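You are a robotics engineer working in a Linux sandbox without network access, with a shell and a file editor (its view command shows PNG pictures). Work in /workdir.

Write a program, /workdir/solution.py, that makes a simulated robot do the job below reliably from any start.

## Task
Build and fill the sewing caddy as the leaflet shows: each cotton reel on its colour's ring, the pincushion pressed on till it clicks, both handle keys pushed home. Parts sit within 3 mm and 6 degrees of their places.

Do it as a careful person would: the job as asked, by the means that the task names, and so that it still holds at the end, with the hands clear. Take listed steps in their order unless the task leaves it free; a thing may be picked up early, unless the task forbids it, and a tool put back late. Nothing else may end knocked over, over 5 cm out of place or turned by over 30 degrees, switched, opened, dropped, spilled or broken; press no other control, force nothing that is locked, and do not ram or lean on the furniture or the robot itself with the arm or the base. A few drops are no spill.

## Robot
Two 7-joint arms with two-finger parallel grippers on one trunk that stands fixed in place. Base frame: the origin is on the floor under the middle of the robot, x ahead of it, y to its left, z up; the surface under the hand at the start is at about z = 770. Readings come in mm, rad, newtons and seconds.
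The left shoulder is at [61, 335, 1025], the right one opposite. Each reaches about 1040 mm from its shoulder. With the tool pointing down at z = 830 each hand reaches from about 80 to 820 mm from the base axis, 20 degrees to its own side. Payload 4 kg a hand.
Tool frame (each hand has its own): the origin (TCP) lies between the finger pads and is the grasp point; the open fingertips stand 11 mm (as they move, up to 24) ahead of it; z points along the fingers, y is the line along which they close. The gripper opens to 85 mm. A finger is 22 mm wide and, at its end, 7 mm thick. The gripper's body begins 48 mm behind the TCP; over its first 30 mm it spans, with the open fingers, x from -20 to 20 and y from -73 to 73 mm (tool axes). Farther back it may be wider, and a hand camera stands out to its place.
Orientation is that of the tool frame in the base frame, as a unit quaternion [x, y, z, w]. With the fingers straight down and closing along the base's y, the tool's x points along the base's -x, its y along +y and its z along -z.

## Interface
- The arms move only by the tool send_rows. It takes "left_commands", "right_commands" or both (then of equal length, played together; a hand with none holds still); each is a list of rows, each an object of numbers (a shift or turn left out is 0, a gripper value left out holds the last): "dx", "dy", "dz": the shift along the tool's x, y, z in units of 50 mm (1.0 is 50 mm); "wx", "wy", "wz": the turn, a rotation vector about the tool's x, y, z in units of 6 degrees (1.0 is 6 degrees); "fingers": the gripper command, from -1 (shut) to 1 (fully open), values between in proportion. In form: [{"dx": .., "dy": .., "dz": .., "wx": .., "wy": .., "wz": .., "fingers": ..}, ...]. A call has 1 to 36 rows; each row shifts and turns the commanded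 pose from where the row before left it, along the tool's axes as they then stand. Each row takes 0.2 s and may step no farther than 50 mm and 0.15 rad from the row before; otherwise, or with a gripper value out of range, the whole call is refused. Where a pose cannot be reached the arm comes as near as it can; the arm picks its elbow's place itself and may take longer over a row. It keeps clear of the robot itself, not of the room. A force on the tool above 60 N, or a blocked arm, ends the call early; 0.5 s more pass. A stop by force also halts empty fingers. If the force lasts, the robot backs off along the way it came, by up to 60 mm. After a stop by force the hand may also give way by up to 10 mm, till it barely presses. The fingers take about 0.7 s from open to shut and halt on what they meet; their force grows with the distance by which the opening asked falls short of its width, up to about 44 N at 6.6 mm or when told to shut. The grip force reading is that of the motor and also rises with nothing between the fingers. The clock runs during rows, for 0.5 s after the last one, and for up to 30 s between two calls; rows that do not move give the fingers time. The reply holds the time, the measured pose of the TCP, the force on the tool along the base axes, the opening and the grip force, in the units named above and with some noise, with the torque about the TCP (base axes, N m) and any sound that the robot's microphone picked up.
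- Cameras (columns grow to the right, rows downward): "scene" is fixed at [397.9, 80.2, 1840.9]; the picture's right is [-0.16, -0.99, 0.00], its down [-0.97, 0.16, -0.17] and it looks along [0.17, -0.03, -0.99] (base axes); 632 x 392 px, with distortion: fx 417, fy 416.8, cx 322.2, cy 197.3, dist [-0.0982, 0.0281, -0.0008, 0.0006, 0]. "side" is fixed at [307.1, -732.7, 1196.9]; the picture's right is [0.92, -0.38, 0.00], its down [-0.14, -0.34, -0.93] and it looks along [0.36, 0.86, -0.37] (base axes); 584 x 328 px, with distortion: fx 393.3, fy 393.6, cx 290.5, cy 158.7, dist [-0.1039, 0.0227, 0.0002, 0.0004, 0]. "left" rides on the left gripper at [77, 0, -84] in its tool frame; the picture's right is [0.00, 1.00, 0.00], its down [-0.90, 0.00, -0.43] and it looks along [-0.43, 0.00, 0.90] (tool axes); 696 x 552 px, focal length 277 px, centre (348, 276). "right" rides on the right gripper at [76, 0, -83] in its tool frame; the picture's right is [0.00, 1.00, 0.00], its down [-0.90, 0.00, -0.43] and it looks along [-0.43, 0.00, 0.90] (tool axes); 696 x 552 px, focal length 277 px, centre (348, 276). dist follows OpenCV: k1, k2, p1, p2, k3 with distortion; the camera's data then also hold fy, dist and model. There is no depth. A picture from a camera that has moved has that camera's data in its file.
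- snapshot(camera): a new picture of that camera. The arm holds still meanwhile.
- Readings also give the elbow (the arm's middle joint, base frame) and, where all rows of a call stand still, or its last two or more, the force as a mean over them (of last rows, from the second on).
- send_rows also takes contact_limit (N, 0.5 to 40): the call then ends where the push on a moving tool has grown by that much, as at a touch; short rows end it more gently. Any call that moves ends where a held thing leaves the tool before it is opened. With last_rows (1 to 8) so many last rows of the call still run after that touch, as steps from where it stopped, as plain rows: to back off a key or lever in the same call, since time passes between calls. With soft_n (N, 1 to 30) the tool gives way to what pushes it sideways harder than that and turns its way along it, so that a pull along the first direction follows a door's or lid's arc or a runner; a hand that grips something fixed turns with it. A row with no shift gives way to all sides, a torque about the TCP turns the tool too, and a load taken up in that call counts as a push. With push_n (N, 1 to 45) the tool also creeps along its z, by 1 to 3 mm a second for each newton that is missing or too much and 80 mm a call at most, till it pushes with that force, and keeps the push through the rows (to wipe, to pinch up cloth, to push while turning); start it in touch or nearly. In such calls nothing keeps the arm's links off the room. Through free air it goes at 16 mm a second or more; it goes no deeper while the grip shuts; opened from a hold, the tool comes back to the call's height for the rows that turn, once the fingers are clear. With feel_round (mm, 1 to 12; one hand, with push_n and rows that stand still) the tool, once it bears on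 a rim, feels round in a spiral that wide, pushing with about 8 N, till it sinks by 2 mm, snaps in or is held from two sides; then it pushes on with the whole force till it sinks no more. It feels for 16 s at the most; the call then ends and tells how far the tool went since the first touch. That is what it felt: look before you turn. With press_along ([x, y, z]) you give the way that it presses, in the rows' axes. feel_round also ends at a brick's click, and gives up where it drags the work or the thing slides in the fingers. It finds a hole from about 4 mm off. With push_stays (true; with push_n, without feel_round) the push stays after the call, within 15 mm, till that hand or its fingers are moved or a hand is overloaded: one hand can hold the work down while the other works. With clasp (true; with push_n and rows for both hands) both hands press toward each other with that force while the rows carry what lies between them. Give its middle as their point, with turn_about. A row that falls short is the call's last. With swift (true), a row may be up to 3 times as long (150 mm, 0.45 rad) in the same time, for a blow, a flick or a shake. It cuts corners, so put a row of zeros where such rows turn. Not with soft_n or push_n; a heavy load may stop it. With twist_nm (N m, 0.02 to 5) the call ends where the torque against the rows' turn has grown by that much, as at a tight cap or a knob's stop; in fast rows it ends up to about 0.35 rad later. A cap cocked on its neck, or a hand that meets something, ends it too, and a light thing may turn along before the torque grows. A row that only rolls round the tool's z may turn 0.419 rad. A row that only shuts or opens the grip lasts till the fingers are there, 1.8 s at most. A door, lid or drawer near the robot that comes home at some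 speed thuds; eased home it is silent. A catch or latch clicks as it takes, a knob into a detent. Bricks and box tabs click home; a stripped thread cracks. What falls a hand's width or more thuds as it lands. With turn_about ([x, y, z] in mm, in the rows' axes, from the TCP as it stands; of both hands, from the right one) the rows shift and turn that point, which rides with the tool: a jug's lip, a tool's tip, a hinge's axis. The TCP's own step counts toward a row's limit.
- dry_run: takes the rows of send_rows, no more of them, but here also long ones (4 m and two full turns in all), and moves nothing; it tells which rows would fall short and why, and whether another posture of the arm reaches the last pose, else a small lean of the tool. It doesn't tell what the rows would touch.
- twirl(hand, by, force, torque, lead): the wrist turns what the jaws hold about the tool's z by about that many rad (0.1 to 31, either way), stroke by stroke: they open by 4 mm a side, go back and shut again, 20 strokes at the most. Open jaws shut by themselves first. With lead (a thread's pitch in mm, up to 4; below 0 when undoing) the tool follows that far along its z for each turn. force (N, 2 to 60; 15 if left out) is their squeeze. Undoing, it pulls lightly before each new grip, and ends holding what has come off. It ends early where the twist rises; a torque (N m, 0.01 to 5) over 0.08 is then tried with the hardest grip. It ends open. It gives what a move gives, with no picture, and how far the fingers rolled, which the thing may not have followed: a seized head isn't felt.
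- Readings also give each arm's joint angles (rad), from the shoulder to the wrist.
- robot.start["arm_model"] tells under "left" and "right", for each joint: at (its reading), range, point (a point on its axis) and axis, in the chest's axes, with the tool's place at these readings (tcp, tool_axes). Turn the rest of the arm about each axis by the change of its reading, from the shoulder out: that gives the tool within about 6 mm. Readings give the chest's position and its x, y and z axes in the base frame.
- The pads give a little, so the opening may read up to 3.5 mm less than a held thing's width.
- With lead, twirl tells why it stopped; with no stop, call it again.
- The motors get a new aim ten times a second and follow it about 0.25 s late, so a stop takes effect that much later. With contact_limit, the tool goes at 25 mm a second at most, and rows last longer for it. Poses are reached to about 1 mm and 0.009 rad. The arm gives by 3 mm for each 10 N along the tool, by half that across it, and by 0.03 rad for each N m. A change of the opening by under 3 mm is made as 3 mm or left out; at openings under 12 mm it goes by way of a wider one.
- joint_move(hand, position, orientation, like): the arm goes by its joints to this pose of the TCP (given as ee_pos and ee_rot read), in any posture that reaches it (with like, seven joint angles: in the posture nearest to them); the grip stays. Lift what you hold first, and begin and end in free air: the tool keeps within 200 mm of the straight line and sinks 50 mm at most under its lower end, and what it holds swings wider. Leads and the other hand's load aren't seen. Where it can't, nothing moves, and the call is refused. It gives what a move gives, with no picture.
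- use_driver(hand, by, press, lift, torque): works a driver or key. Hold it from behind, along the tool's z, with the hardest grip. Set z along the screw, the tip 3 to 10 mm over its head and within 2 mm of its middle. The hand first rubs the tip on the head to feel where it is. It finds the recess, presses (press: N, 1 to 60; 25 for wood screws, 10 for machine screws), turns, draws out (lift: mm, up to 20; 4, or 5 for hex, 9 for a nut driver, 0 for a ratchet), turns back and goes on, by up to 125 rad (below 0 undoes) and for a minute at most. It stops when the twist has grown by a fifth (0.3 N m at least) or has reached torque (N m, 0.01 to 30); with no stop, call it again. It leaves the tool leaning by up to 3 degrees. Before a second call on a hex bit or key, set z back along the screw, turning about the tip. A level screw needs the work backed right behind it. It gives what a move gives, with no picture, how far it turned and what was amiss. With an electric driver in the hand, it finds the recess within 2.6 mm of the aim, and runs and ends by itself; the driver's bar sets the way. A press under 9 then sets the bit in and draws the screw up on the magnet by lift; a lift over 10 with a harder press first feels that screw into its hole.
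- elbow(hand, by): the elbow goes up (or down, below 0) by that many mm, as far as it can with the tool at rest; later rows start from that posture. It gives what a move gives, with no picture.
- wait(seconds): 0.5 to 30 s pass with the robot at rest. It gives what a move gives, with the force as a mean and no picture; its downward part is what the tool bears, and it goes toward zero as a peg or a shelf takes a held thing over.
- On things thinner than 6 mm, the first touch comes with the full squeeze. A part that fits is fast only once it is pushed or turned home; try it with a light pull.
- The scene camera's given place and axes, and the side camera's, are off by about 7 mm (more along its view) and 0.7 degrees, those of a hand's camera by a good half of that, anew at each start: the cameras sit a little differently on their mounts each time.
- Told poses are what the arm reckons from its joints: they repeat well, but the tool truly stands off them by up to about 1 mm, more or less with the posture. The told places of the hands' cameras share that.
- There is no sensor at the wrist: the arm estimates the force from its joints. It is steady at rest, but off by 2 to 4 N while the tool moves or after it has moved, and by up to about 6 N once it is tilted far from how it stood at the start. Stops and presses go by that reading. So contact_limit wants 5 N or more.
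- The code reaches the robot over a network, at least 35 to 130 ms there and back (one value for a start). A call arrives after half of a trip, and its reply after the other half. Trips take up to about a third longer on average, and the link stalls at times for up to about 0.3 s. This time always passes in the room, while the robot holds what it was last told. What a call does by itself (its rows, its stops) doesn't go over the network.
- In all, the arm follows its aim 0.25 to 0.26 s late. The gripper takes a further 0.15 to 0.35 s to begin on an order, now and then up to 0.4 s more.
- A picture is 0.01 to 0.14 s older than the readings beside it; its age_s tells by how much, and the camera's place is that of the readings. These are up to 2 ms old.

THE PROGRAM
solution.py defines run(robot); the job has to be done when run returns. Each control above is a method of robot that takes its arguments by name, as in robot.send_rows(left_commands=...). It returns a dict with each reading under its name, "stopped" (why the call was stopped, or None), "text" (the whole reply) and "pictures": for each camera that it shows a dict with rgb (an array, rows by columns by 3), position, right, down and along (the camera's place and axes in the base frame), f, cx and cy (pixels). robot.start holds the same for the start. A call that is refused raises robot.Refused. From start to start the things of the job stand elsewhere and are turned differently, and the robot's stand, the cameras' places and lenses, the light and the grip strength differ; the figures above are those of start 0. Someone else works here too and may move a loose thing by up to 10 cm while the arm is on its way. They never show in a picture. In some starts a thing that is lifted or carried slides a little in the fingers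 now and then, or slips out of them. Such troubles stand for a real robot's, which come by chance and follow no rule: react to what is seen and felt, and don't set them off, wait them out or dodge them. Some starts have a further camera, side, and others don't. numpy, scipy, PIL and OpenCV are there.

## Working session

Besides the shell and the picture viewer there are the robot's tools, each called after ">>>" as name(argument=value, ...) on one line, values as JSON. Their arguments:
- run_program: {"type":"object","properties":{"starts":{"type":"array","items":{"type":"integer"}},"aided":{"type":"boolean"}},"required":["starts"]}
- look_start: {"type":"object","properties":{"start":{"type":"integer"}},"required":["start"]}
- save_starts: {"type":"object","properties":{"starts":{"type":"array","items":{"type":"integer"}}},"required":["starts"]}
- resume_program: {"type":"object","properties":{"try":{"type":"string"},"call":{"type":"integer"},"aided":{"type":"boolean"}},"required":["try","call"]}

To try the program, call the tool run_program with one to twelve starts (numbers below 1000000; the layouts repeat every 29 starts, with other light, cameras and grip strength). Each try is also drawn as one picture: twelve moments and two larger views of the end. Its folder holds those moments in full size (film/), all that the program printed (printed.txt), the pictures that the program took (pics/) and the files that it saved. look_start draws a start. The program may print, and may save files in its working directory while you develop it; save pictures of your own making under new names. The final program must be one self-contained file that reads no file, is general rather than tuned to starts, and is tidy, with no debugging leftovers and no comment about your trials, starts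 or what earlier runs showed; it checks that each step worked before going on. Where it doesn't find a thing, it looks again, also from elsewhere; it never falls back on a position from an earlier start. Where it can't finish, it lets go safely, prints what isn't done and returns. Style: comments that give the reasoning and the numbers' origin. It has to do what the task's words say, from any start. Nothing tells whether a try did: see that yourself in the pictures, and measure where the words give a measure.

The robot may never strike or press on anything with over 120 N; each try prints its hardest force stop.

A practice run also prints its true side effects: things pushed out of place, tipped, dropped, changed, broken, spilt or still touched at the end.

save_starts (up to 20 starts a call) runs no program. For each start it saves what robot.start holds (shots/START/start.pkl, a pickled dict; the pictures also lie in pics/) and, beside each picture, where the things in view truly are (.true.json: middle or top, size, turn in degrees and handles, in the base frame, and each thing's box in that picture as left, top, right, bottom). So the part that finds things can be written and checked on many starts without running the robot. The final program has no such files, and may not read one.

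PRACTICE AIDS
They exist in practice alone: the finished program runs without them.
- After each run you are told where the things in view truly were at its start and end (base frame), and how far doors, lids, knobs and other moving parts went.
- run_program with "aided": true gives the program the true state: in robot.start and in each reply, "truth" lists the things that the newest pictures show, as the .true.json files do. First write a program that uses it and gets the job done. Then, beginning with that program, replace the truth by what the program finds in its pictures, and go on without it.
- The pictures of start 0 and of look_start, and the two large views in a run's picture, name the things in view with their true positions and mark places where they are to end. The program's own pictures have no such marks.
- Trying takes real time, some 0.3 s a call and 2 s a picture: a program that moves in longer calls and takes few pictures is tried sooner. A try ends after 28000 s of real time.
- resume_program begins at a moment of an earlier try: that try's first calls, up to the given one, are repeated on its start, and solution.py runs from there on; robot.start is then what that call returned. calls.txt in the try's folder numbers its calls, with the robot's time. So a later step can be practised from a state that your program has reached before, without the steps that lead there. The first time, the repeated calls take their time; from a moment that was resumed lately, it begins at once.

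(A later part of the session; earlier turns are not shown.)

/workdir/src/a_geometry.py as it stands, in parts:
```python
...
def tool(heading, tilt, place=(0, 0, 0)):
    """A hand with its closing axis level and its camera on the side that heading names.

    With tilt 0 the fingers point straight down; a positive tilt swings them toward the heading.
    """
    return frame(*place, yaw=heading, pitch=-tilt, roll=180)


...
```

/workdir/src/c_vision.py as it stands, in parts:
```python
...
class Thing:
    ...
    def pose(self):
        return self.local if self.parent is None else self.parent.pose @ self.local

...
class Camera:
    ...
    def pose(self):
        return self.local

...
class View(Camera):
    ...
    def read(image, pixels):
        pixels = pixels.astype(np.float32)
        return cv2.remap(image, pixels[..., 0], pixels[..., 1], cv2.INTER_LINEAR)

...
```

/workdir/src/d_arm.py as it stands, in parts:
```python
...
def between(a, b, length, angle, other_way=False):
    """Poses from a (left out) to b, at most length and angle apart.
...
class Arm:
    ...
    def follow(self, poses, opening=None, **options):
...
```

```bash
cd /workdir; cat src/e_steps.py src/f_room.py src/g_look.py
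```

```text
# ---------------------------------------------------------------- the leaflet's steps

@dataclass(eq=False)
class Grasp:
    pose: np.ndarray    # of the tool in the part's frame
    width: float
    short: float        # how far before its seat the part is let go, for want of room for the fingers
    cost: float


def grasps(heading, width, low, depth, at=(0, 0), short=0.0, cost=0.0, tilts=range(-40, 51, 5)):
    """Grasps with the fingertips' lowest corner at height low over the part's foot.

    The pads lie over the point at with the spot that is depth behind their tips.
    """
    found = []
    for tilt in tilts:
        # A pad is 22 mm wide, so a tilt lowers one of its corners.
        height = low + depth * math.cos(math.radians(tilt)) + 11 * abs(math.sin(math.radians(tilt)))
        pose = tool(heading, tilt, (*at, height)) @ frame(z=depth - fingertip(width))
        # Some tilt lets the hand's own camera look straight down; much of it shortens the contact.
        found.append(Grasp(pose, width, short, cost + ((tilt - 12) / 15) ** 2))
    return found


@dataclass(eq=False)
class Kind:
    shape: Shape
    grasps: list
    travel: float    # from where the part meets its hole or post to where it is home
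    push: float      # the force that makes sure of it


KINDS = {
    "divider": Kind(DIVIDER, grasps(90, 5, 21.5, 7) + grasps(90, 5, 21.5, 7, (0, -18), cost=3)
                    + grasps(0, 73, 21.5, 6, cost=8), 19, 10),
    "ribbon spool": Kind(RIBBON, grasps(0, 44.4, 10, 4, short=8), 30, 6),
    "thimble": Kind(THIMBLE, grasps(0, 19.7, 4, 8), 15, 6),
    "pincushion": Kind(CUSHION, grasps(0, 44, 18, 3), 7.5, 35),
    "pin": Kind(PIN, grasps(0, 6, 54, 14), 23.5, 10),
    "reel": Kind(REEL, grasps(0, 30, 28, 9) + grasps(0, 30, 35, 6, cost=3), 61.5, 6),
    "upright": Kind(UPRIGHT, grasps(90, 12, 98, 14) + grasps(0, 32, 92, 12, cost=2), 26, 10),
    "handle bar": Kind(BAR, grasps(0, 34, -4, 8), 31, 8),
    "key": Kind(KEY, grasps(0, 16, 2.5, 4, (-2, 0), short=12) + grasps(180, 16, 2.5, 4, (-2, 0), short=15), 24, 10),
}


class Part(Thing):
    """A part of the kit, with its seat: the pose in the base's frame in which it is home."""

    def __init__(self, name, rack, place, seat):
        self.kind = KINDS[name]
        super().__init__(name, self.kind.shape, place, rack)
        self.seat = seat


def kit(reel_rack, wood_rack):
    """The parts in the leaflet's order, each where its rack has a place for it."""
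    parts = [Part("divider", wood_rack, frame(x, -5, -12), frame(side * SLOT_X, POST_Y, -19))
             for x, side in ((-10, 1), (-70, -1))]
    parts += [Part(name, reel_rack, frame(x, -95), frame(post, POST_Y, POCKET_FLOOR))
              for name, x, post in (("ribbon spool", 72, 71), ("thimble", 0, 0), ("pincushion", -72, -71))]
    parts += [Part("pin", reel_rack, frame(42 * k, 100, -19), frame(x, RING_Y, -23.5))
              for k, x in zip(range(-2, 3), RING_X)]
    parts += [Part("reel", reel_rack, frame(*place), frame(x, RING_Y))
              for place, x in zip(((0, -25), (-36, 35), (72, -25), (-72, -25), (36, 35)), RING_X)]
    parts += [Part("upright", wood_rack, frame(x, 85, -20), frame(side * MORTISE_X, 0, -26))
              for x, side in ((-10, 1), (-70, -1))]
    parts += [Part("handle bar", wood_rack, frame(68, 0, 10, 90), frame(z=SHOULDER_Z))]
    # A key is home when its head meets the tenon: half a tenon and half a head before its middle.
    parts += [Part("key", wood_rack, frame(x, -104, 0, 90), frame(yaw=yaw) @ frame(MORTISE_X - 14, 0, SHOULDER_Z + 12))
              for x, yaw in ((-10, 0), (-70, 180))]
    return parts


# ---------------------------------------------------------------- moving among the things

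TABLE = 770.0    # the table's height as the task gives it; the pictures refine it


@dataclass
class Plan:
    arm: Arm
    grasp: Grasp
    pick: np.ndarray    # the part's pose where it is, and where it is to go, as the grasp takes them
    put: np.ndarray
    cost: float


def way_in(part, home):
    """The direction in which a part goes home: a key along its shank, all else straight down."""
    return home[:3, 0] if part.shape is KEY else -home[:3, 2]


def detours(arm, start, goal):
    """Ways from start to goal, as their corners: straight, then over the top, then roundabout."""
    yield [start, goal]
    top = max(start[2, 3], goal[2, 3])

    def corner(pose, height, draw, aside=0.0):
        inward = unit((arm.shoulder - pose[:3, 3]) * [1, 1, 0])
        return shifted(pose, (top + height - pose[2, 3]) * UP + draw * inward + aside * np.cross(UP, inward))

    # Far out the arm can't rise much, so the way may also be drawn in toward the shoulder.
    for height in (0, 25, 50, 80, 110, 150, 200):
        for draws in ((0, 0), (60, 0), (0, 60), (60, 60), (160, 160)):
            yield [start, corner(start, height, draws[0]), corner(goal, height, draws[1]), goal]
    chance = np.random.default_rng(0)
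    for _ in range(120):
        yield [start, *[corner(pose, *chance.uniform((-20, -10, -120), (160, 200, 120))) for pose in (start, goal)], goal]


class Room:
    """What stands where, and the ways between."""

    def __init__(self, robot):
        self.arms = Arm(robot, "left"), Arm(robot, "right")
        self.arms[0].other, self.arms[1].other = self.arms[::-1]
        self.things = []
        self.table = TABLE
        self.fixed = Solids()
        self.skins = {}

    def obstacles(self, *without):
        return self.fixed + solids_of(t for t in self.things if t not in without and t.parent not in self.arms)

    def hand_skin(self, opening):
        opening = min(round(opening), 85)
        if opening not in self.skins:
            self.skins[opening] = hand_solids(opening).skin(5.0)
        return self.skins[opening]

    @staticmethod
    def apart(arm, pose, skin, other):
        """How far this arm, at that pose, stays from the other arm's solids."""
        _, wrist, elbow = arm.posture(pose)
        links = np.vstack([np.linspace(wrist[0], elbow[0], 8), np.linspace(elbow[0], arm.shoulder, 8)])
        return min(other.gap(carry(pose, skin[::3]), 60), other.gap(links, 110) - 50)

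    def route(self, arm, start, goal, skin, obstacles, other):
        """A way that keeps 12 mm from the things and 25 from the other arm, as its legs, or None.

        Less will do near an end that has less room itself.
        """
        ends = [obstacles.gap(carry(pose, skin)) for pose in (start, goal)]
        room = min(0, arm.room([start, goal]).min()) - 4
        near = min(25, *[self.apart(arm, pose, skin, other) - 5 for pose in (start, goal)])

        def clear(pose):
            need = min(12, *[min(gap, 3) + 0.3 * np.linalg.norm((pose - end)[:2, 3])
                             for gap, end in zip(ends, (start, goal))])
            return obstacles.gap(carry(pose, skin), 13) > need - 0.7

        for corners, other_way in itertools.product(detours(arm, start, goal), (False, True)):
            legs = list(zip(corners, corners[1:], [other_way] if len(corners) == 2 else [False, other_way, False]))
            poses = sum((between(a, b, 12, 5, turn) for a, b, turn in legs), [])
            if other_way and abs(wrap(heading_of(goal) - heading_of(start))) < 60 or arm.room(poses).min() < room:
                continue
            if all(map(clear, poses[::4] + poses)) \
                    and all(self.apart(arm, pose, skin, other) > near for pose in poses[::3]):
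                return legs
        return None

    def travel(self, arm, goal, opening=None, may_clear=True):
        """Takes the hand to the goal; the other arm steps back if it is in the way."""
        skin = self.hand_skin(max(arm.width, opening or 0))
        if opening:
            skin = np.vstack([skin, self.hand_skin(min(arm.width, opening))[::2]])
        if arm.load:
            skin = np.vstack([skin, carry(arm.load.local, arm.load.shape.skin)])
        legs = self.route(arm, arm.pose, goal, skin, self.obstacles(), Solids())
        if legs and not all(self.apart(arm, pose, skin, arm.other.solids()) > 25
                            for a, b, turn in legs for pose in between(a, b, 30, 12, turn)):
            if may_clear:
                self.rest(arm.other)
            legs = self.route(arm, arm.pose, goal, skin, self.obstacles(), arm.other.solids())
        if legs is None:
            raise Trouble(f"no clear way for the {arm.side} hand")
        poses = []
        for a, b, other_way in legs:
            if distance(a, b) > 1 or angle_between(a, b) > 0.2:
                # A row that stands still keeps the arm from cutting the corner.
                poses += between(a, b, 30 if arm.load else 45, 8, other_way) + [b]
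        stopped = arm.follow(poses or [goal], opening)
        if stopped or distance(arm.pose, goal) > 6:
            raise Trouble(f"the {arm.side} hand didn't get there: {stopped or 'it fell short'}")

    def rest(self, arm):
        """Draws the arm back to its own side, above everything on the table."""
        goal = tool(0, 15, (arm.shoulder[0] + 370, arm.shoulder[1] + 60 * arm.outward, self.table + 270))
        if distance(arm.pose, goal) > 20:
            self.travel(arm, goal, may_clear=False)

    def free(self, arm, pose, margin=15):
        """Whether the empty hand can be at this pose."""
        return arm.room(pose)[0] > 0 and self.obstacles().gap(carry(pose, self.hand_skin(85))) > margin

    def stance(self, arm, poses, grasp, opening, obstacles, rise):
        """The best of the part's poses for this grasp, as (cost, pose), or None."""
        tools = np.array(poses) @ grasp.pose
        rooms = [arm.room(frame(z=z) @ tools) for z in (0, rise, rise + 60)]
        room = np.minimum(rooms[0], rooms[1])
        # The arm is most at ease well within its reach, its hand heading away from its shoulder.
        askew = np.array([wrap(heading_of(pose) - arm.bearing(pose[:3, 3])) for pose in tools])
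        costs = np.maximum(45 - np.minimum(room, rooms[2]), 0) / 9 + (askew / 70) ** 2
        best, skin = None, self.hand_skin(opening)
        for k in np.argsort(costs):
            if best and costs[k] >= best[0]:
                break
            if room[k] < 0:
                continue
            gap = obstacles.gap(carry(tools[k], skin), 4)
            if gap > 1.2:
                gap = min(gap, *[obstacles.gap(carry(shifted(tools[k], z * UP), skin), 4) for z in (15, 35)])
            if gap > 1.2 and not (best and best[0] < costs[k] + 4 - gap):
                best = costs[k] + 4 - gap, poses[k]
        return best

    def plan(self, part, goals, rise, seated=True):
        """The easiest way for one hand to take the part to one of the goal poses, or None.

        The part has to come down on the goal from rise above it.
        """
        obstacles, best = self.obstacles(part), None
        picks = [part.pose @ turn for turn in part.shape.alike]
        puts = [goal @ turn for goal in goals for turn in part.shape.alike]
        for grasp, arm in itertools.product(sorted(part.kind.grasps, key=lambda grasp: grasp.cost), self.arms):
            if best and grasp.cost >= best.cost:
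                break
            short = grasp.short if seated else 0
            pick = self.stance(arm, picks, grasp, grasp.width + 10, obstacles, 35)
            put = pick and self.stance(arm, [shifted(pose, -short * way_in(part, pose)) for pose in puts],
                                       grasp, grasp.width + 6, obstacles, rise - short)
            if not put or (best and best.cost <= grasp.cost + pick[0] + put[0]):
                continue
            home = shifted(put[1], short * way_in(part, put[1]))
            skin = np.vstack([self.hand_skin(grasp.width), carry(inverse(grasp.pose), part.shape.skin)])
            if self.route(arm, shifted(pick[1] @ grasp.pose, 35 * UP), shifted(put[1] @ grasp.pose, (rise - short) * UP),
                          skin, obstacles, Solids()):
                best = Plan(arm, grasp, pick[1], home, grasp.cost + pick[0] + put[0])
        return best


# ---------------------------------------------------------------- finding the kit

def levelled(pose):
    return frame(*pose[:3, 3], yaw=math.degrees(math.atan2(pose[1, 0], pose[0, 0])))


class Bench(Room):
    """Keeps track of the kit with the hand cameras."""

    def __init__(self, robot):
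        super().__init__(robot)
        self.base = Thing("base", BASE, frame(z=TABLE + 36))
        self.racks = Thing("reel rack", REEL_RACK, frame(z=TABLE + 24)), Thing("wood rack", WOOD_RACK, frame(z=TABLE + 26))
        self.parts = kit(*self.racks)

    def riders(self, thing):
        return [part for part in self.parts if part.parent is thing]

    def glance(self, arm, point, askew, tilt, away):
        """A view of the point with the hand heading askew of its bearing, or None if it can't be had."""
        for back in (0, 12, 25):
            pose = arm.facing(point, arm.bearing(point) + askew, tilt + back, away + 2 * back)
            if self.free(arm, pose):
                self.travel(arm, pose)
                return View(arm)
        return None

    def locate(self, thing, views, centre, span, yaws, play=8.0):
        """Searches the views for a thing that stands level; puts it where it fits best."""
        group = [thing] + [part for part in self.riders(thing) if part.shape is not UPRIGHT]
        known = [other for other in self.things if other not in [thing] + self.riders(thing)]
        plane, best = frame(*centre, thing.pose[2, 3]), (0.0, thing.pose)
        for pose in search(views, group, plane, frame(), span, 3, yaws, known, count=6):
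            thing.put(pose, thing.parent)
            fit(views, group, [Freedom([thing], (8, 8, play), (0.1, 0.1, 5))], known + group)
            score, count = match(views, group, known + group)
            best = max(best, (score * min(1, count / 120), thing.pose), key=lambda found: found[0])
        thing.put(best[1], thing.parent)
        log("locate", thing.name, best[0], show(thing.pose))  #dev
        return best[0] > 0.5

    def hunt(self, thing, views, sides, yaws=range(0, 360, 3), play=8.0):
        """Finds a thing anywhere on the table, with further views if those at hand don't show it."""
        further = ((arm, np.array([x, y * arm.outward, self.table])) for x, y in ((660, 330), (560, 60), (760, 150), (520, 460))
                   for arm in sides)
        views = list(views)
        while True:
            for view in filter(None, views):
                ahead = view.pose[:3, :3] @ [0, -0.45, 1]
                centre = view.eye + ahead * (self.table - view.eye[2]) / ahead[2]
                if self.locate(thing, [view], centre[:2], (240, 360), yaws, play):
                    return
            arm, point = next(further, (None, None))
            if arm is None:
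                raise Trouble(f"the {thing.name} is nowhere to be seen")
            views = [self.glance(arm, point, 0, 30, 430)]

    def calibrate(self, arm):
        """Works out how the camera really sits on the hand, from views all round the base."""
        for attempt in range(3):
            views = [self.glance(arm, self.base.pose[:3, 3], *vantage) for vantage in (
                (55, 12, 300), (25, 42, 270), (0, 5, 370), (-25, 42, 270), (-60, 12, 300), (0, 20, 285))]
            views = [view for view in views if view]
            mount = Freedom(views, 6, 0.7)
            freedoms = [mount, Freedom([self.base], (10, 10, 6), (0.1, 0.1, 3))]
            fit(views, [self.base], freedoms + [Freedom([view], 0.25, 0.05) for view in views],
                [self.base], (14, 8, 4, 2, 1.25))
            scores = [match([view], [self.base], [self.base])[0] for view in views]
            log("calibrate", arm.side, mount.moved * [1, 1, 1, 57.3, 57.3, 57.3], np.round(scores, 2), show(self.base.pose))  #dev
            if len(views) > 3 and min(scores) > 0.6:
                arm.mount = arm.mount @ twist(mount.moved)
                return
            self.hunt(self.base, views[::-1], [arm])
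        raise Trouble(f"the {arm.side} camera's views of the base don't agree")

    def leaflet(self, views):
        """The leaflet as an obstacle: a wide pale sheet that leans back from the far side."""
        xs, ys = np.arange(620, 1000, 5.0), np.arange(-450, 450, 5.0)
        grid = np.stack(np.meshgrid(xs, ys, self.table, indexing="ij"), -1).reshape(-1, 3)
        pale = np.zeros(len(grid), bool)
        for view in views:
            lab = view.read(view.lab, view.project(grid).reshape(len(xs), -1, 2)).reshape(-1, 3)
            pale |= (lab[:, 0] > 60) & (np.hypot(lab[:, 1], lab[:, 2]) < 16) & view.shows(grid, solids_of(self.things))
        rows = np.flatnonzero(pale.reshape(len(xs), -1).sum(1) > 30)
        edge = xs[rows[0]] - 10 if len(rows) else xs[-1] - 50
        log("leaflet", edge)  #dev
        return box(0, 80, -450, 450, 0, 330).at(frame(edge, 0, self.table, pitch=24))

    def sort_reels(self, views):
        """Gives each reel the seat on the ring that is nearest to its thread in colour."""
        reels = [part for part in self.parts if part.shape is REEL]
        seats, solids = [reel.seat for reel in reels], solids_of(self.things)

        def tint(pose, points):
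            found = [view.colour(carry(pose, points), solids) for view in views]
            found = [lab for lab in found if lab is not None]
            if not found:
                raise Trouble("a colour can't be seen")
            # Shade changes how strong a colour is, but not its hue; white has none.
            _, a, b = np.median(found, 0)
            return np.array([a, b]) / max(math.hypot(a, b), 25)

        rings = np.array([tint(self.base.pose @ seat, circle(16.4, 0)[:, :3]) for seat in seats])
        threads = np.array([tint(reel.pose, np.vstack([circle(14.4, z)[:, :3] for z in (15, 28)])) for reel in reels])
        for i, j in zip(*linear_sum_assignment(np.linalg.norm(threads[:, None] - rings, axis=2))):
            reels[i].seat = seats[j]
        log("colours", rings.round(2).tolist(), threads.round(2).tolist(), [r.seat[0, 3] for r in reels])  #dev

    def survey(self):
        # Until all is found, the hands keep above the tallest part: a racked upright, 157 mm.
        self.fixed = box(200, 1500, -1200, 1200, 0, self.table + 160)
        for arm in self.arms:
            # With the last joint at 0 the camera is on the far side, and the wrist can turn both ways.
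            turn = frame(yaw=-math.degrees(arm.joints[6]))
            unwound = turn @ arm.pose
            unwound[:3, 3] = arm.pose[:3, 3]
            arm.follow(between(arm.pose, unwound, 45, 8))
        views = []
        for arm in self.arms[::-1]:
            self.travel(arm, tool(0, 30, (arm.shoulder[0] + 380, 230 * arm.outward, self.table + 310)))
            views.insert(0, View(arm))
        self.hunt(self.base, views, self.arms)
        for arm in self.arms:
            self.calibrate(arm)
        self.base.local = levelled(self.base.pose)
        self.table = self.base.pose[2, 3] - 36
        self.things.append(self.base)
        for view in views:
            view.local = view.tool @ view.arm.mount
        for rack, order in zip(self.racks, (-1, 1)):
            self.hunt(rack, views[::order], self.arms[::order], play=1.0)
            self.things += [rack] + [part for part in self.riders(rack) if part.shape is not UPRIGHT]
        # An upright stands either in its socket or loose on the table.
        uprights = [part for part in self.parts if part.shape is UPRIGHT]
        views.append(self.glance(self.arms[0], carry(self.racks[1].pose, [-60, 40, 40]), 0, 40, 380))
        views = [view for view in views if view]
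        racked = [match(views[::2], [part], self.things + [part])[0] for part in uprights]
        log("racked", racked)  #dev
        self.things += [part for part, score in zip(uprights, racked) if score > 0.5]
        for part in uprights:
            if part not in self.things:
                part.put(frame(z=self.table), None)
                self.hunt(part, views[::-1], self.arms, range(0, 180, 10), 0.5)
                self.things.append(part)
        self.sort_reels(views)
        self.fixed = box(200, 1500, -1200, 1200, 0, self.table) + self.leaflet(views)

    def measure(self, part, views):
        """Updates where a part stands, and the rack or base that it stands on."""
        stand = part.parent
        if stand:
            stand.local = levelled(stand.local)
            fit(views, [stand] + self.riders(stand), [Freedom([stand], (3, 3, 0.5), (0.1, 0.1, 1.5))], self.things)
        # A socket holds its part; on a flat top it may have been nudged.
        socketed = stand and part.local[2, 3] < -5
        fit(views, [part], [Freedom([part], (0.3, 0.3, 0.1) if socketed else (3, 3, 0.1),
                                    (0.1, 0.1, 0 if part.shape.alike is ROUND else 0.3 if socketed else 3))], self.things)
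        score = match(views, [part], self.things)
        log("measure", part.name, np.round(score, 2), show(part.local), stand and (np.round(match(views, [stand], self.things), 2), show(stand.pose)))  #dev
        keep_state(self, views, part)  #dev
        return score[0]
```

```bash
cd /workdir; cat src/h_job.py src/z_dev.py build.sh dev.py t2.py
```

```text
# ---------------------------------------------------------------- putting it together

HOVER = 9.0    # how far over its hole or post a part is lined up


class Job(Bench):

    def fetch(self, part, goals, rise, seated=True):
        """Picks the part up with a grasp that also serves at one of the goals."""
        for _ in range(4):
            plan = self.plan(part, goals, rise, seated)
            if plan is None:
                raise Trouble(f"no grasp of the {part.name} serves at both ends")
            arm, grasp, before = plan.arm, plan.grasp, part.pose
            grip, opening = plan.pick @ grasp.pose, grasp.width + 10
            tilt = math.degrees(math.asin(grip[2, 0]))
            log("plan", part.name, arm.side, "tilt", round(tilt), "w", grasp.width, "cost", round(plan.cost, 1), "head", round(heading_of(grip)), round(heading_of(plan.put @ grasp.pose)))  #dev
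            looks = [arm.facing(part.middle(), heading_of(grip), tilt + more, away)
                     for more in (0, 15) for away in (200, 240, 280, 330)]
            look = next((pose for pose in looks if self.free(arm, pose)), None)
            if look is None:
                raise Trouble(f"no place from which to look at the {part.name}")
            self.travel(arm, look, opening)
            self.measure(part, [View(arm)])
            if distance(before, part.pose) < 6 and angle_between(before, part.pose) < 6:
                break
        grip = part.pose @ inverse(before) @ grip
        lowest = carry(grip, self.hand_skin(opening))[:, 2].min()
        top = carry(part.pose, part.shape.skin)[:, 2].max()
        self.travel(arm, shifted(grip, (top - lowest + 10) * UP))
        if arm.move(shifted(grip, 5 * UP), contact_limit=10) or arm.settle(grip, 0.4):
            raise Trouble(f"the fingers met something on their way to the {part.name}")
        arm.grip(0)
        if abs(arm.width - grasp.width + 0.5) > 2.5:
            raise Trouble(f"the fingers closed to {arm.width:.1f} mm on the {part.name}")
        # The pads centre the part and square it to themselves; only their own plane is left open.
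        offset = (inverse(arm.pose) @ grip)[:3, 3] * [1, 0, 1]
        part.local, part.parent, arm.load = shifted(inverse(grasp.pose), offset), arm, part
        stopped = arm.move(shifted(arm.pose, 35 * UP), step=6)
        if stopped:
            raise Trouble(f"the {part.name} didn't come up: {stopped}")
        return plan

    def post_watcher(self, arm, part):
        """Brings the other hand to where its camera best sees the held part across the pads."""
        watcher, solids, holder = arm.other, solids_of(self.things), arm.solids()
        foot, across = part.pose[:3, 3], unit(np.cross(arm.pose[:3, 1], UP))
        poses = np.array([watcher.pose] + [watcher.facing(foot, heading, tilt, away) for heading in range(0, 360, 15)
                                           for tilt in (45, 60, -40, -55) for away in (215, 260, 320)])
        obstacles, skin, rated = self.obstacles(), self.hand_skin(watcher.width), []
        for k in np.flatnonzero(watcher.room(poses) > 10):
            pose = poses[k]
            if obstacles.gap(carry(pose, skin[::3])) < 22 or self.apart(watcher, pose, skin, holder) < 45:
                continue
            camera = Camera(watcher, pose, holder + hand_solids(watcher.width).at(pose))
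            points, ways = camera.visible_edges(part, solids)
            # How many pixels each edge moves for a millimetre across, and for one upward.
            rays = points - camera.eye
            slopes = unit(np.cross(rays, ways)) * camera.focal / np.linalg.norm(rays, axis=1, keepdims=True)
            worth = np.log(1 + np.sum((slopes @ across) ** 2)) + 0.3 * np.log(1 + np.sum(slopes[:, 2] ** 2))
            worth += 1.5 * abs(unit(foot - camera.eye) @ arm.pose[:3, 1])
            rated.append((worth + (0.6 if k == 0 else -angle_between(pose, watcher.pose) / 300), k))
        for _, k in sorted(rated, reverse=True)[:6]:
            try:
                if k:
                    self.travel(watcher, poses[k], may_clear=False)
                return True
            except Trouble:
                continue
        return False

    def line_up(self, arm, part, watched):
        """Measures how the part lies in the fingers and where the base is, in the same pictures."""
        views = [View(arm)] + ([View(arm.other)] if watched else [])
        pads = inverse(part.local) @ frame(z=fingertip(arm.width) - 12)
        self.base.local = levelled(self.base.local)
        # The holding hand's camera sets the frame; the other arm's readings may be off from it.
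        freedoms = [Freedom([self.base], (3, 3, 1.5), (0.1, 0.1, 1.5))] + [Freedom([v], 1.5, 0.15) for v in views[1:]]
        fit(views, [self.base], freedoms, self.things)
        held = Freedom([part], (1.5, 0.25, 1.5), (0.2, 1.5, 0.2), pads)
        cover = fit(views, [self.base, part], freedoms + [held], self.things, (3, 2, 1.25))
        log("line_up", part.name, "base", show(self.base.pose), [np.round(match([v], [self.base], self.things), 2) for v in views], "held", held.moved * [1, 1, 1, 57.3, 57.3, 57.3], [np.round(match([v], [part], self.things), 2) for v in views], "sd", np.sqrt(np.diag(cover))[[0, 1, 2, -6, -5, -4]], "watcher", freedoms[-1].moved * [1, 1, 1, 57.3, 57.3, 57.3])  #dev
        keep_state(self, views, part)  #dev

    def let_go(self, arm, part, parent):
        part.put(part.pose, parent)
        arm.load = None
        arm.grip(arm.width + 7)
        lowest = carry(arm.pose, self.hand_skin(arm.width))[:, 2].min()
        top = carry(part.pose, part.shape.skin)[:, 2].max()
        arm.move(shifted(arm.pose, (top - lowest + 14) * UP), step=8)

    def insert(self, part, plan):
        """Lowers the held part into its hole or onto its post, and pushes it home."""
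        arm, travel, short = plan.arm, part.kind.travel, plan.grasp.short
        seat = inverse(self.base.pose) @ plan.put

        def over(height):
            return shifted(self.base.pose @ seat @ inverse(part.local), height * UP)

        def height():
            return (part.pose - self.base.pose @ seat)[2, 3]

        self.travel(arm, over(travel + HOVER))
        for attempt in range(4):
            self.line_up(arm, part, self.post_watcher(arm, part))
            arm.move(over(travel + 5), contact_limit=8)
            arm.settle(over(travel + 2))
            # Slowly through the mouth, so that a miss ends gently.
            mouth = over(travel - 3)
            stopped = arm.follow(between(arm.pose, mouth, 1.2, 3), contact_limit=6)
            log("MOUTH", part.name, attempt, "stop" if stopped else "in", (inverse(self.base.pose @ seat) @ part.pose)[:3, 3] - travel * UP, arm.force)  #dev
            stopped = stopped or arm.move(over(short - 1), step=4, contact_limit=7)
            if height() < travel - 3:
                break
            if part.shape is CUSHION:
                break
            arm.move(over(travel + HOVER))
        else:
            arm.settle(over(travel + 2))
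            arm.press(-UP, 10, feel_round=3)
        log("DEPTH", part.name, height(), arm.force)  #dev
        if not short:
            for force in ((10, 15, 20, 25, 30, 35) if part.shape is CUSHION else (part.kind.push,)):
                arm.press(-UP, force)
                log("PRESSED", part.name, force, height(), arm.force)  #dev
            arm.press(-UP, 1.5, rows=2)
        self.let_go(arm, part, self.base)
        part.local = seat
        views = [View(arm.other)]
        self.check(part, views)

    def check(self, part, views):
        seat = part.local
        slack = [Freedom([view], 2, 0.15) for view in views]
        fit(views, [self.base], slack, self.things)
        fit(views, [self.base, part], slack + [Freedom([part], (0.7, 0.7, 3), (1, 1, 0.3))], self.things)
        log("CHECK", part.name, np.round(match(views, [part], self.things), 2), (inverse(seat) @ part.local)[:3, 3], angle_between(seat, part.local))  #dev
        keep_state(self, views, part)  #dev
        part.local = seat

    def slide_key(self, key, plan):
        arm, travel = plan.arm, key.kind.travel
        seat = inverse(self.base.pose) @ plan.put

        def before(back, height):
            return self.base.pose @ seat @ frame(-back, 0, height) @ inverse(key.local)

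        self.travel(arm, before(travel + 4, 8))
        self.line_up(arm, key, self.post_watcher(arm, key))
        arm.move(before(travel + 3, 4), contact_limit=8)
        arm.settle(before(travel + 3, 1.5))
        arm.move(before(travel + 3, -2), step=0.8, contact_limit=5)
        rest = (inverse(self.base.pose @ seat) @ key.pose)[2, 3]
        log("KEY touch", rest, arm.force)  #dev
        arm.settle(before(travel + 1, rest + 0.3))
        for back in range(20, int(plan.grasp.short) - 1, -4):
            stopped = arm.move(before(back, rest + 0.3), step=1.5, contact_limit=6)
            log("KEY", back, stopped, (inverse(self.base.pose @ seat) @ key.pose)[:3, 3], arm.force)  #dev
        self.let_go(arm, key, self.base)
        self.check(key, [View(arm.other)])
        # Pinch the head and the tenon together.
        home = self.base.pose @ seat
        for heading in (90, -90):
            for tilt in (0, 10, 20, 30):
                pose = home @ grasps(heading, 40, 7.5, 4, (4, 0), tilts=[tilt])[0].pose
                if arm.room(pose)[0] > 10:
                    break
            else:
                continue
            break
        else:
            return
        out = home[:3, 0]
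        # The outer pad stays on the tenon's outer face, 20 mm beyond the middle of a head that is home.
        def pinch(width):
            return shifted(home @ grasps(heading, width, 7.5, 4, (20 - width / 2, 0), tilts=[tilt])[0].pose, 0 * out)
        width = 28 + plan.grasp.short + 4
        self.travel(arm, shifted(pinch(width), 25 * UP + 3 * out), width + 6)
        arm.move(shifted(pinch(width), 5 * UP + 3 * out), contact_limit=8)
        arm.settle(shifted(pinch(width), 3 * out))
        while width > 22:
            arm.follow([pinch(max(width, 28))], width)
            arm.send([{}] * 2)
            log("PINCH", width, arm.width, arm.force)  #dev
            width -= 3.2
        arm.grip(36)
        arm.move(shifted(arm.pose, 30 * UP))
        key.local = seat
        self.check(key, [View(arm.other)])

    def build(self):
        self.survey()
        for part in self.parts:
            log("=====", part.name)  #dev
            rise = 8 if part.shape is KEY else part.kind.travel + HOVER
            try:
                plan = self.fetch(part, [self.base.pose @ part.seat], rise)
                (self.slide_key if part.shape is KEY else self.insert)(part, plan)
            except Trouble as trouble:
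                print(part.name, trouble)
                log("TROUBLE", trouble)  #dev
                if any(arm.load for arm in self.arms):
                    return
        for arm in self.arms:
            self.rest(arm)


def run(robot):
    try:
        Job(robot).build()
    except Trouble as trouble:
        print("Not done:", trouble)


import pickle, time, traceback
np.set_printoptions(suppress=True, precision=2, linewidth=250)
_T0 = time.time()
_VIEWS = []
def log(*a):
    with open('log.txt', 'a') as f: print(*[round(x, 2) if isinstance(x, float) else x for x in a], file=f)
def show(T):
    return "(%.2f %.2f %.2f | %.2f %.2f %.2f)" % (*T[:3, 3], *Rotation.from_matrix(T[:3, :3]).as_euler('ZYX', degrees=True))
def log_send(arm, rows, options, reply):
    goal = getattr(arm, 'goal', None); arm.goal = None
    extra = [l for l in reply['text'].split('\n') if not l.startswith(('left_', 'right_', 'chest', 'time_s', 'left joints', 'right joints'))]
    err = '' if goal is None else 'err %s %.2f' % ((arm.pose - goal)[:3, 3].round(1), angle_between(arm.pose, goal))
    r, w, e = arm.posture(arm.pose)
    log('   .', arm.side[0], len(rows), {k: v for k, v in options.items() if k != 'press_along'} or '', arm.pose[:3, 3].round(1), err, 'F', arm.force, 'w', arm.width, reply[arm.side + '_grasp_force'],
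        'room %.0f elb %.0f' % (r[0], np.linalg.norm(e[0] - arm.elbow)), 'q', np.round(arm.joints[3:], 1), 't', reply['time_s'], '%.0f' % (time.time() - _T0), extra or '')
def keep_view(view):
    view.number = len(_VIEWS); _VIEWS.append(1)
    log('   view', view.number, view.arm.side)
    pickle.dump(dict(png=cv2.imencode('.png', view.rgb)[1], tool=view.tool, local=view.local, side=view.arm.side, width=view.arm.width,
                     robot=(view.robot.poses, view.robot.halves, view.robot.rounds)), open('v%03d.pkl' % view.number, 'wb'))
_SHAPES = {id(v): k for k, v in list(globals().items()) if isinstance(v, Shape)}
def keep_state(job, views, part):
    pickle.dump(dict(views=[(v.number, v.local) for v in views], part=job.things.index(part) if part in job.things else None,
                     things=[(t.name, _SHAPES[id(t.shape)], t.pose, job.things.index(t.parent) if t.parent in job.things else getattr(t.parent, 'side', None)) for t in job.things]),
                open('s%03d.pkl' % views[0].number, 'wb'))
_run = run
def run(robot):
    try: _run(robot)
    except Exception:
        log(traceback.format_exc()); print(traceback.format_exc()[-600:])
    log('END real', time.time() - _T0, 'cpu', time.process_time())
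#!/bin/bash
cd /workdir
if [ "$1" = final ]; then cat src/[a-y]_*.py | grep -v '#dev$' > solution.py; else cat src/[a-z]_*.py > solution.py; fi
python -m pyflakes solution.py 2>/dev/null; python -c "import ast;ast.parse(open('solution.py').read())"; wc -l solution.py
# offline helpers: loads the program's parts into one namespace
import glob,pickle,sys,time,json
for _f in sorted(glob.glob('/workdir/src/[a-y]_*.py')): exec(compile(open(_f).read(),_f,'exec'))
np.set_printoptions(suppress=True,precision=2,linewidth=170)
def load(f): return pickle.load(open(f,'rb'))
from ef import tile
def gamma(im,g=.7): return np.clip((im/255.)**g*1.15*255,0,255).astype(np.uint8)
def overlay(view,rgb,things,scene,crop=None,s=2,pad=25):
    sol=solids_of(scene);S=[x for x in (view.sight(t,sol,1.5) for t in things) if x]
    if crop is None:
        u=np.vstack([view.project(carry(t.pose,t.shape.skin)) for t in things[:1]])
        lo=np.clip(u.min(0)-pad,0,view.size-20).astype(int);hi=np.clip(u.max(0)+pad,lo+20,view.size).astype(int);crop=(lo[1],hi[1],lo[0],hi[0])
    im=cv2.resize(gamma(rgb[crop[0]:crop[1],crop[2]:crop[3],::-1]),None,fx=s,fy=s,interpolation=cv2.INTER_CUBIC)
    for x in S:
        P,e,_=misfit(x)
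        for p,ee,k in zip((view.project(P)-[crop[2],crop[0]]+.5)*s-.5,e,x.strength):
            cv2.circle(im,(int(round(p[0])),int(round(p[1]))),1,(0,255,0) if k>.2 and abs(ee)<.7 else (0,0,255),-1)
    return im
def log(*a): print(*[round(x,2) if isinstance(x,float) else x for x in a])
def show(T): return "(%.2f %.2f %.2f | %.2f %.2f %.2f)" % (*T[:3, 3], *Rotation.from_matrix(T[:3, :3]).as_euler('ZYX', degrees=True))
def keep_view(v): pass
def keep_state(*a): pass
class _A:
    lens=(276.8,np.array([347.5,275.5]),np.array([696,552]));mount=np.eye(4)
def getview(D,n):
    d=load(f'{D}/v{n:03d}.pkl');v=View.__new__(View);Camera.__init__(v,_A,d['tool'],Solids(*d['robot']));v.local=d['local'];v.side=d['side'];v.width=d['width'];v.number=n
    v.rgb=cv2.imdecode(d['png'],1);rgb=np.minimum(v.rgb/np.percentile(v.rgb,99.8),1).astype(np.float32);v.lab=cv2.GaussianBlur(cv2.cvtColor(rgb,cv2.COLOR_RGB2Lab),(0,0),.6);return v
def getstate(D,n):
    d=load(f'{D}/s{n:03d}.pkl');V=[]
    for k,l in d['views']: v=getview(D,k);v.local=l;V.append(v)
    T=[Thing(a,globals()[b],c) for a,b,c,_ in d['things']]
    for t,(_,_,c,p) in zip(T,d['things']):
        t.holder=p if isinstance(p,str) else None
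        if isinstance(p,int): t.put(c,T[p])
    return V,T,(T[d['part']] if d['part'] is not None else None)
def rundir(n,s=None): return sorted(glob.glob(f'/workdir/runs/{n:03d}_*'))[0]
from dev import *
class Rb:
    def __init__(s,k): s.start=load(f'shots/{k}/start.pkl')
def truth(k):
    T=[]
    for c in ('scene','left','right','side'):
        try: T+=json.load(open(f'shots/{k}/pics/000_{c}.true.json'))['things']
        except FileNotFoundError: pass
    return T
def setup(k):
    T=truth(k);f=lambda n:[t for t in T if t['name']==n]
    R=Room(Rb(k));R.table=770
    b=f('sewing caddy base')[0];base=Thing('base',BASE,frame(*b['centre'][:2],806,b['yaw']))
    b=f('red cotton reel')[0];rr=Thing('rr',REEL_RACK,frame(*b['centre'][:2],794,b['yaw'])@frame(-36,-35))
    b=f('caddy handle bar')[0];wr=Thing('wr',WOOD_RACK,frame(*b['centre'][:2],796,b['yaw']-90)@frame(-68,0))
    P=kit(rr,wr);U=[]
    for t in f('caddy upright'):
        if not any(abs(t['centre'][0]-u['centre'][0])+abs(t['centre'][1]-u['centre'][1])<5 for u in U): U.append(t)
    for p,t in zip([p for p in P if p.name=='upright'],U): p.put(frame(*t['centre'][:2],t['foot_top_z'][0],t['yaw']),None)
    R.things=[base,rr,wr]+P
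    far=max(carry(base.pose,BASE.skin)[:,0].max()+10,815)
    R.fixed=box(250,1500,-1000,1000,700,770)+box(0,60,-320,200,0,320).at(frame(far,0,770,pitch=24))
    return R,base,P
if __name__=='__main__':
  for k in map(int,sys.argv[1:]):
    R,base,P=setup(k);o=[];t=time.time()
    for p in P:
        pl=R.plan(p,[base.pose@p.seat],8 if p.shape is KEY else p.kind.travel+9)
        if pl:
            T=pl.put@pl.grasp.pose;tilt=math.degrees(math.asin(T[2,0]))
            o.append(f"{p.name[:3]}:{pl.arm.side[0]}{tilt:.0f}/{pl.cost:.0f}"+('' if pl.grasp.width==p.kind.grasps[0].width else 'w'))
        else: o.append(p.name[:3]+':NONE')
        p.put(base.pose@p.seat,base)
    print(k,' '.join(o),'%.0fs'%(time.time()-t),flush=True)
```

View /workdir/start0/pics/000_scene.png

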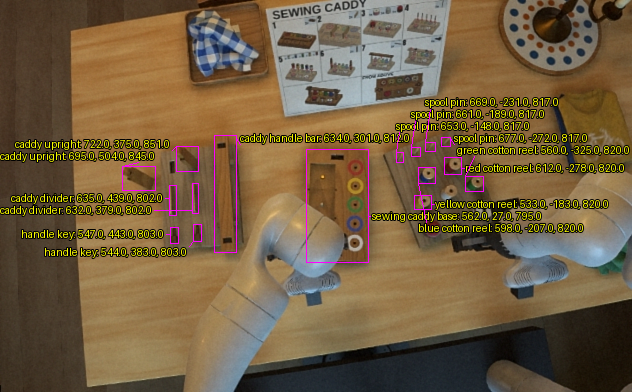

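```bash
cd /workdir; python - <<'E'
import re
s=open('src/g_look.py').read()
old=s[s.index("            # With the last joint at 0 the camera"):s.index("        views = []\n        for arm in self.arms[::-1]")]
new='''            # Heading along the forearm, the camera is on the far side and the wrist can turn both ways.
            x, y, _ = arm.pose[:3, 3] - arm.elbow
            arm.follow(between(arm.pose, tool(math.degrees(math.atan2(y, x)), 0, arm.pose[:3, 3]), 45, 8))
'''
s=s.replace(old,new)
open('src/g_look.py','w').write(s)
E
./build.sh
```

```text
1359 solution.py
```

>>> run_program(starts=[0])

```text
start 0: the program ran to its end; ended at 783 s after 608 calls; force stops 0; side effects: none; picture: runs/010_start0/film.png
truly, at the start (base frame, mm): sewing caddy base middle [562.0, 27.0, 795.0], turned 170.0 degrees; caddy divider middle [635.0, 439.0, 802.0], turned -93.0 degrees; caddy upright middle [695.0, 504.0, 845.0], turned -114.0 degrees; handle key middle [547.0, 443.0, 803.0], turned -3.0 degrees; caddy divider middle [632.0, 379.0, 802.0], turned -93.0 degrees; caddy upright middle [722.0, 375.0, 851.0], turned -93.0 degrees; handle key middle [544.0, 383.0, 803.0], turned -3.0 degrees; caddy handle bar middle [634.0, 301.0, 812.0], turned -3.0 degrees; spool pin middle [653.0, -148.0, 817.0], turned -79.0 degrees; red cotton reel middle [612.0, -278.0, 820.0], turned -79.0 degrees; spool pin middle [661.0, -189.0, 817.0], turned -79.0 degrees; yellow cotton reel middle [533.0, -183.0, 820.0], turned -79.0 degrees; spool pin middle [669.0, -231.0, 817.0], turned -79.0 degrees; green cotton reel middle [560.0, -325.0, 820.0], turned -79.0 degrees; spool pin middle [677.0, -272.0, 817.0], turned -79.0 degrees; blue cotton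 reel middle [598.0, -207.0, 820.0], turned -79.0 degrees
truly, at the end (base frame, mm): sewing caddy base middle [562.0, 27.0, 795.0], turned 170.0 degrees; caddy divider middle [604.0, 57.0, 805.0], turned 170.0 degrees; caddy upright middle [682.0, 6.0, 855.0], turned 170.0 degrees; handle key middle [680.0, 6.0, 919.0], turned -10.0 degrees; caddy divider middle [533.0, 69.0, 805.0], turned 170.0 degrees; caddy upright middle [442.0, 49.0, 855.0], turned 170.0 degrees; handle key middle [445.0, 48.0, 920.0], turned 170.0 degrees; caddy handle bar middle [563.0, 27.0, 906.0], turned -10.0 degrees; spool pin middle [460.0, -2.0, 825.0], turned -68.0 degrees; red cotton reel middle [648.0, -36.0, 832.0], turned -49.0 degrees; spool pin middle [507.0, -11.0, 824.0], turned -53.0 degrees; yellow cotton reel middle [601.0, -27.0, 832.0], turned -71.0 degrees; spool pin middle [554.0, -20.0, 825.0], turned -52.0 degrees; green cotton reel middle [554.0, -20.0, 832.0], turned -49.0 degrees; spool pin middle [601.0, -28.0, 824.0], turned -49.0 degrees; blue cotton reel middle [507.0, -11.0, 832.0], turned -50.0 degrees
pincushion the fingers closed to 0.0 mm on the pincushion
```

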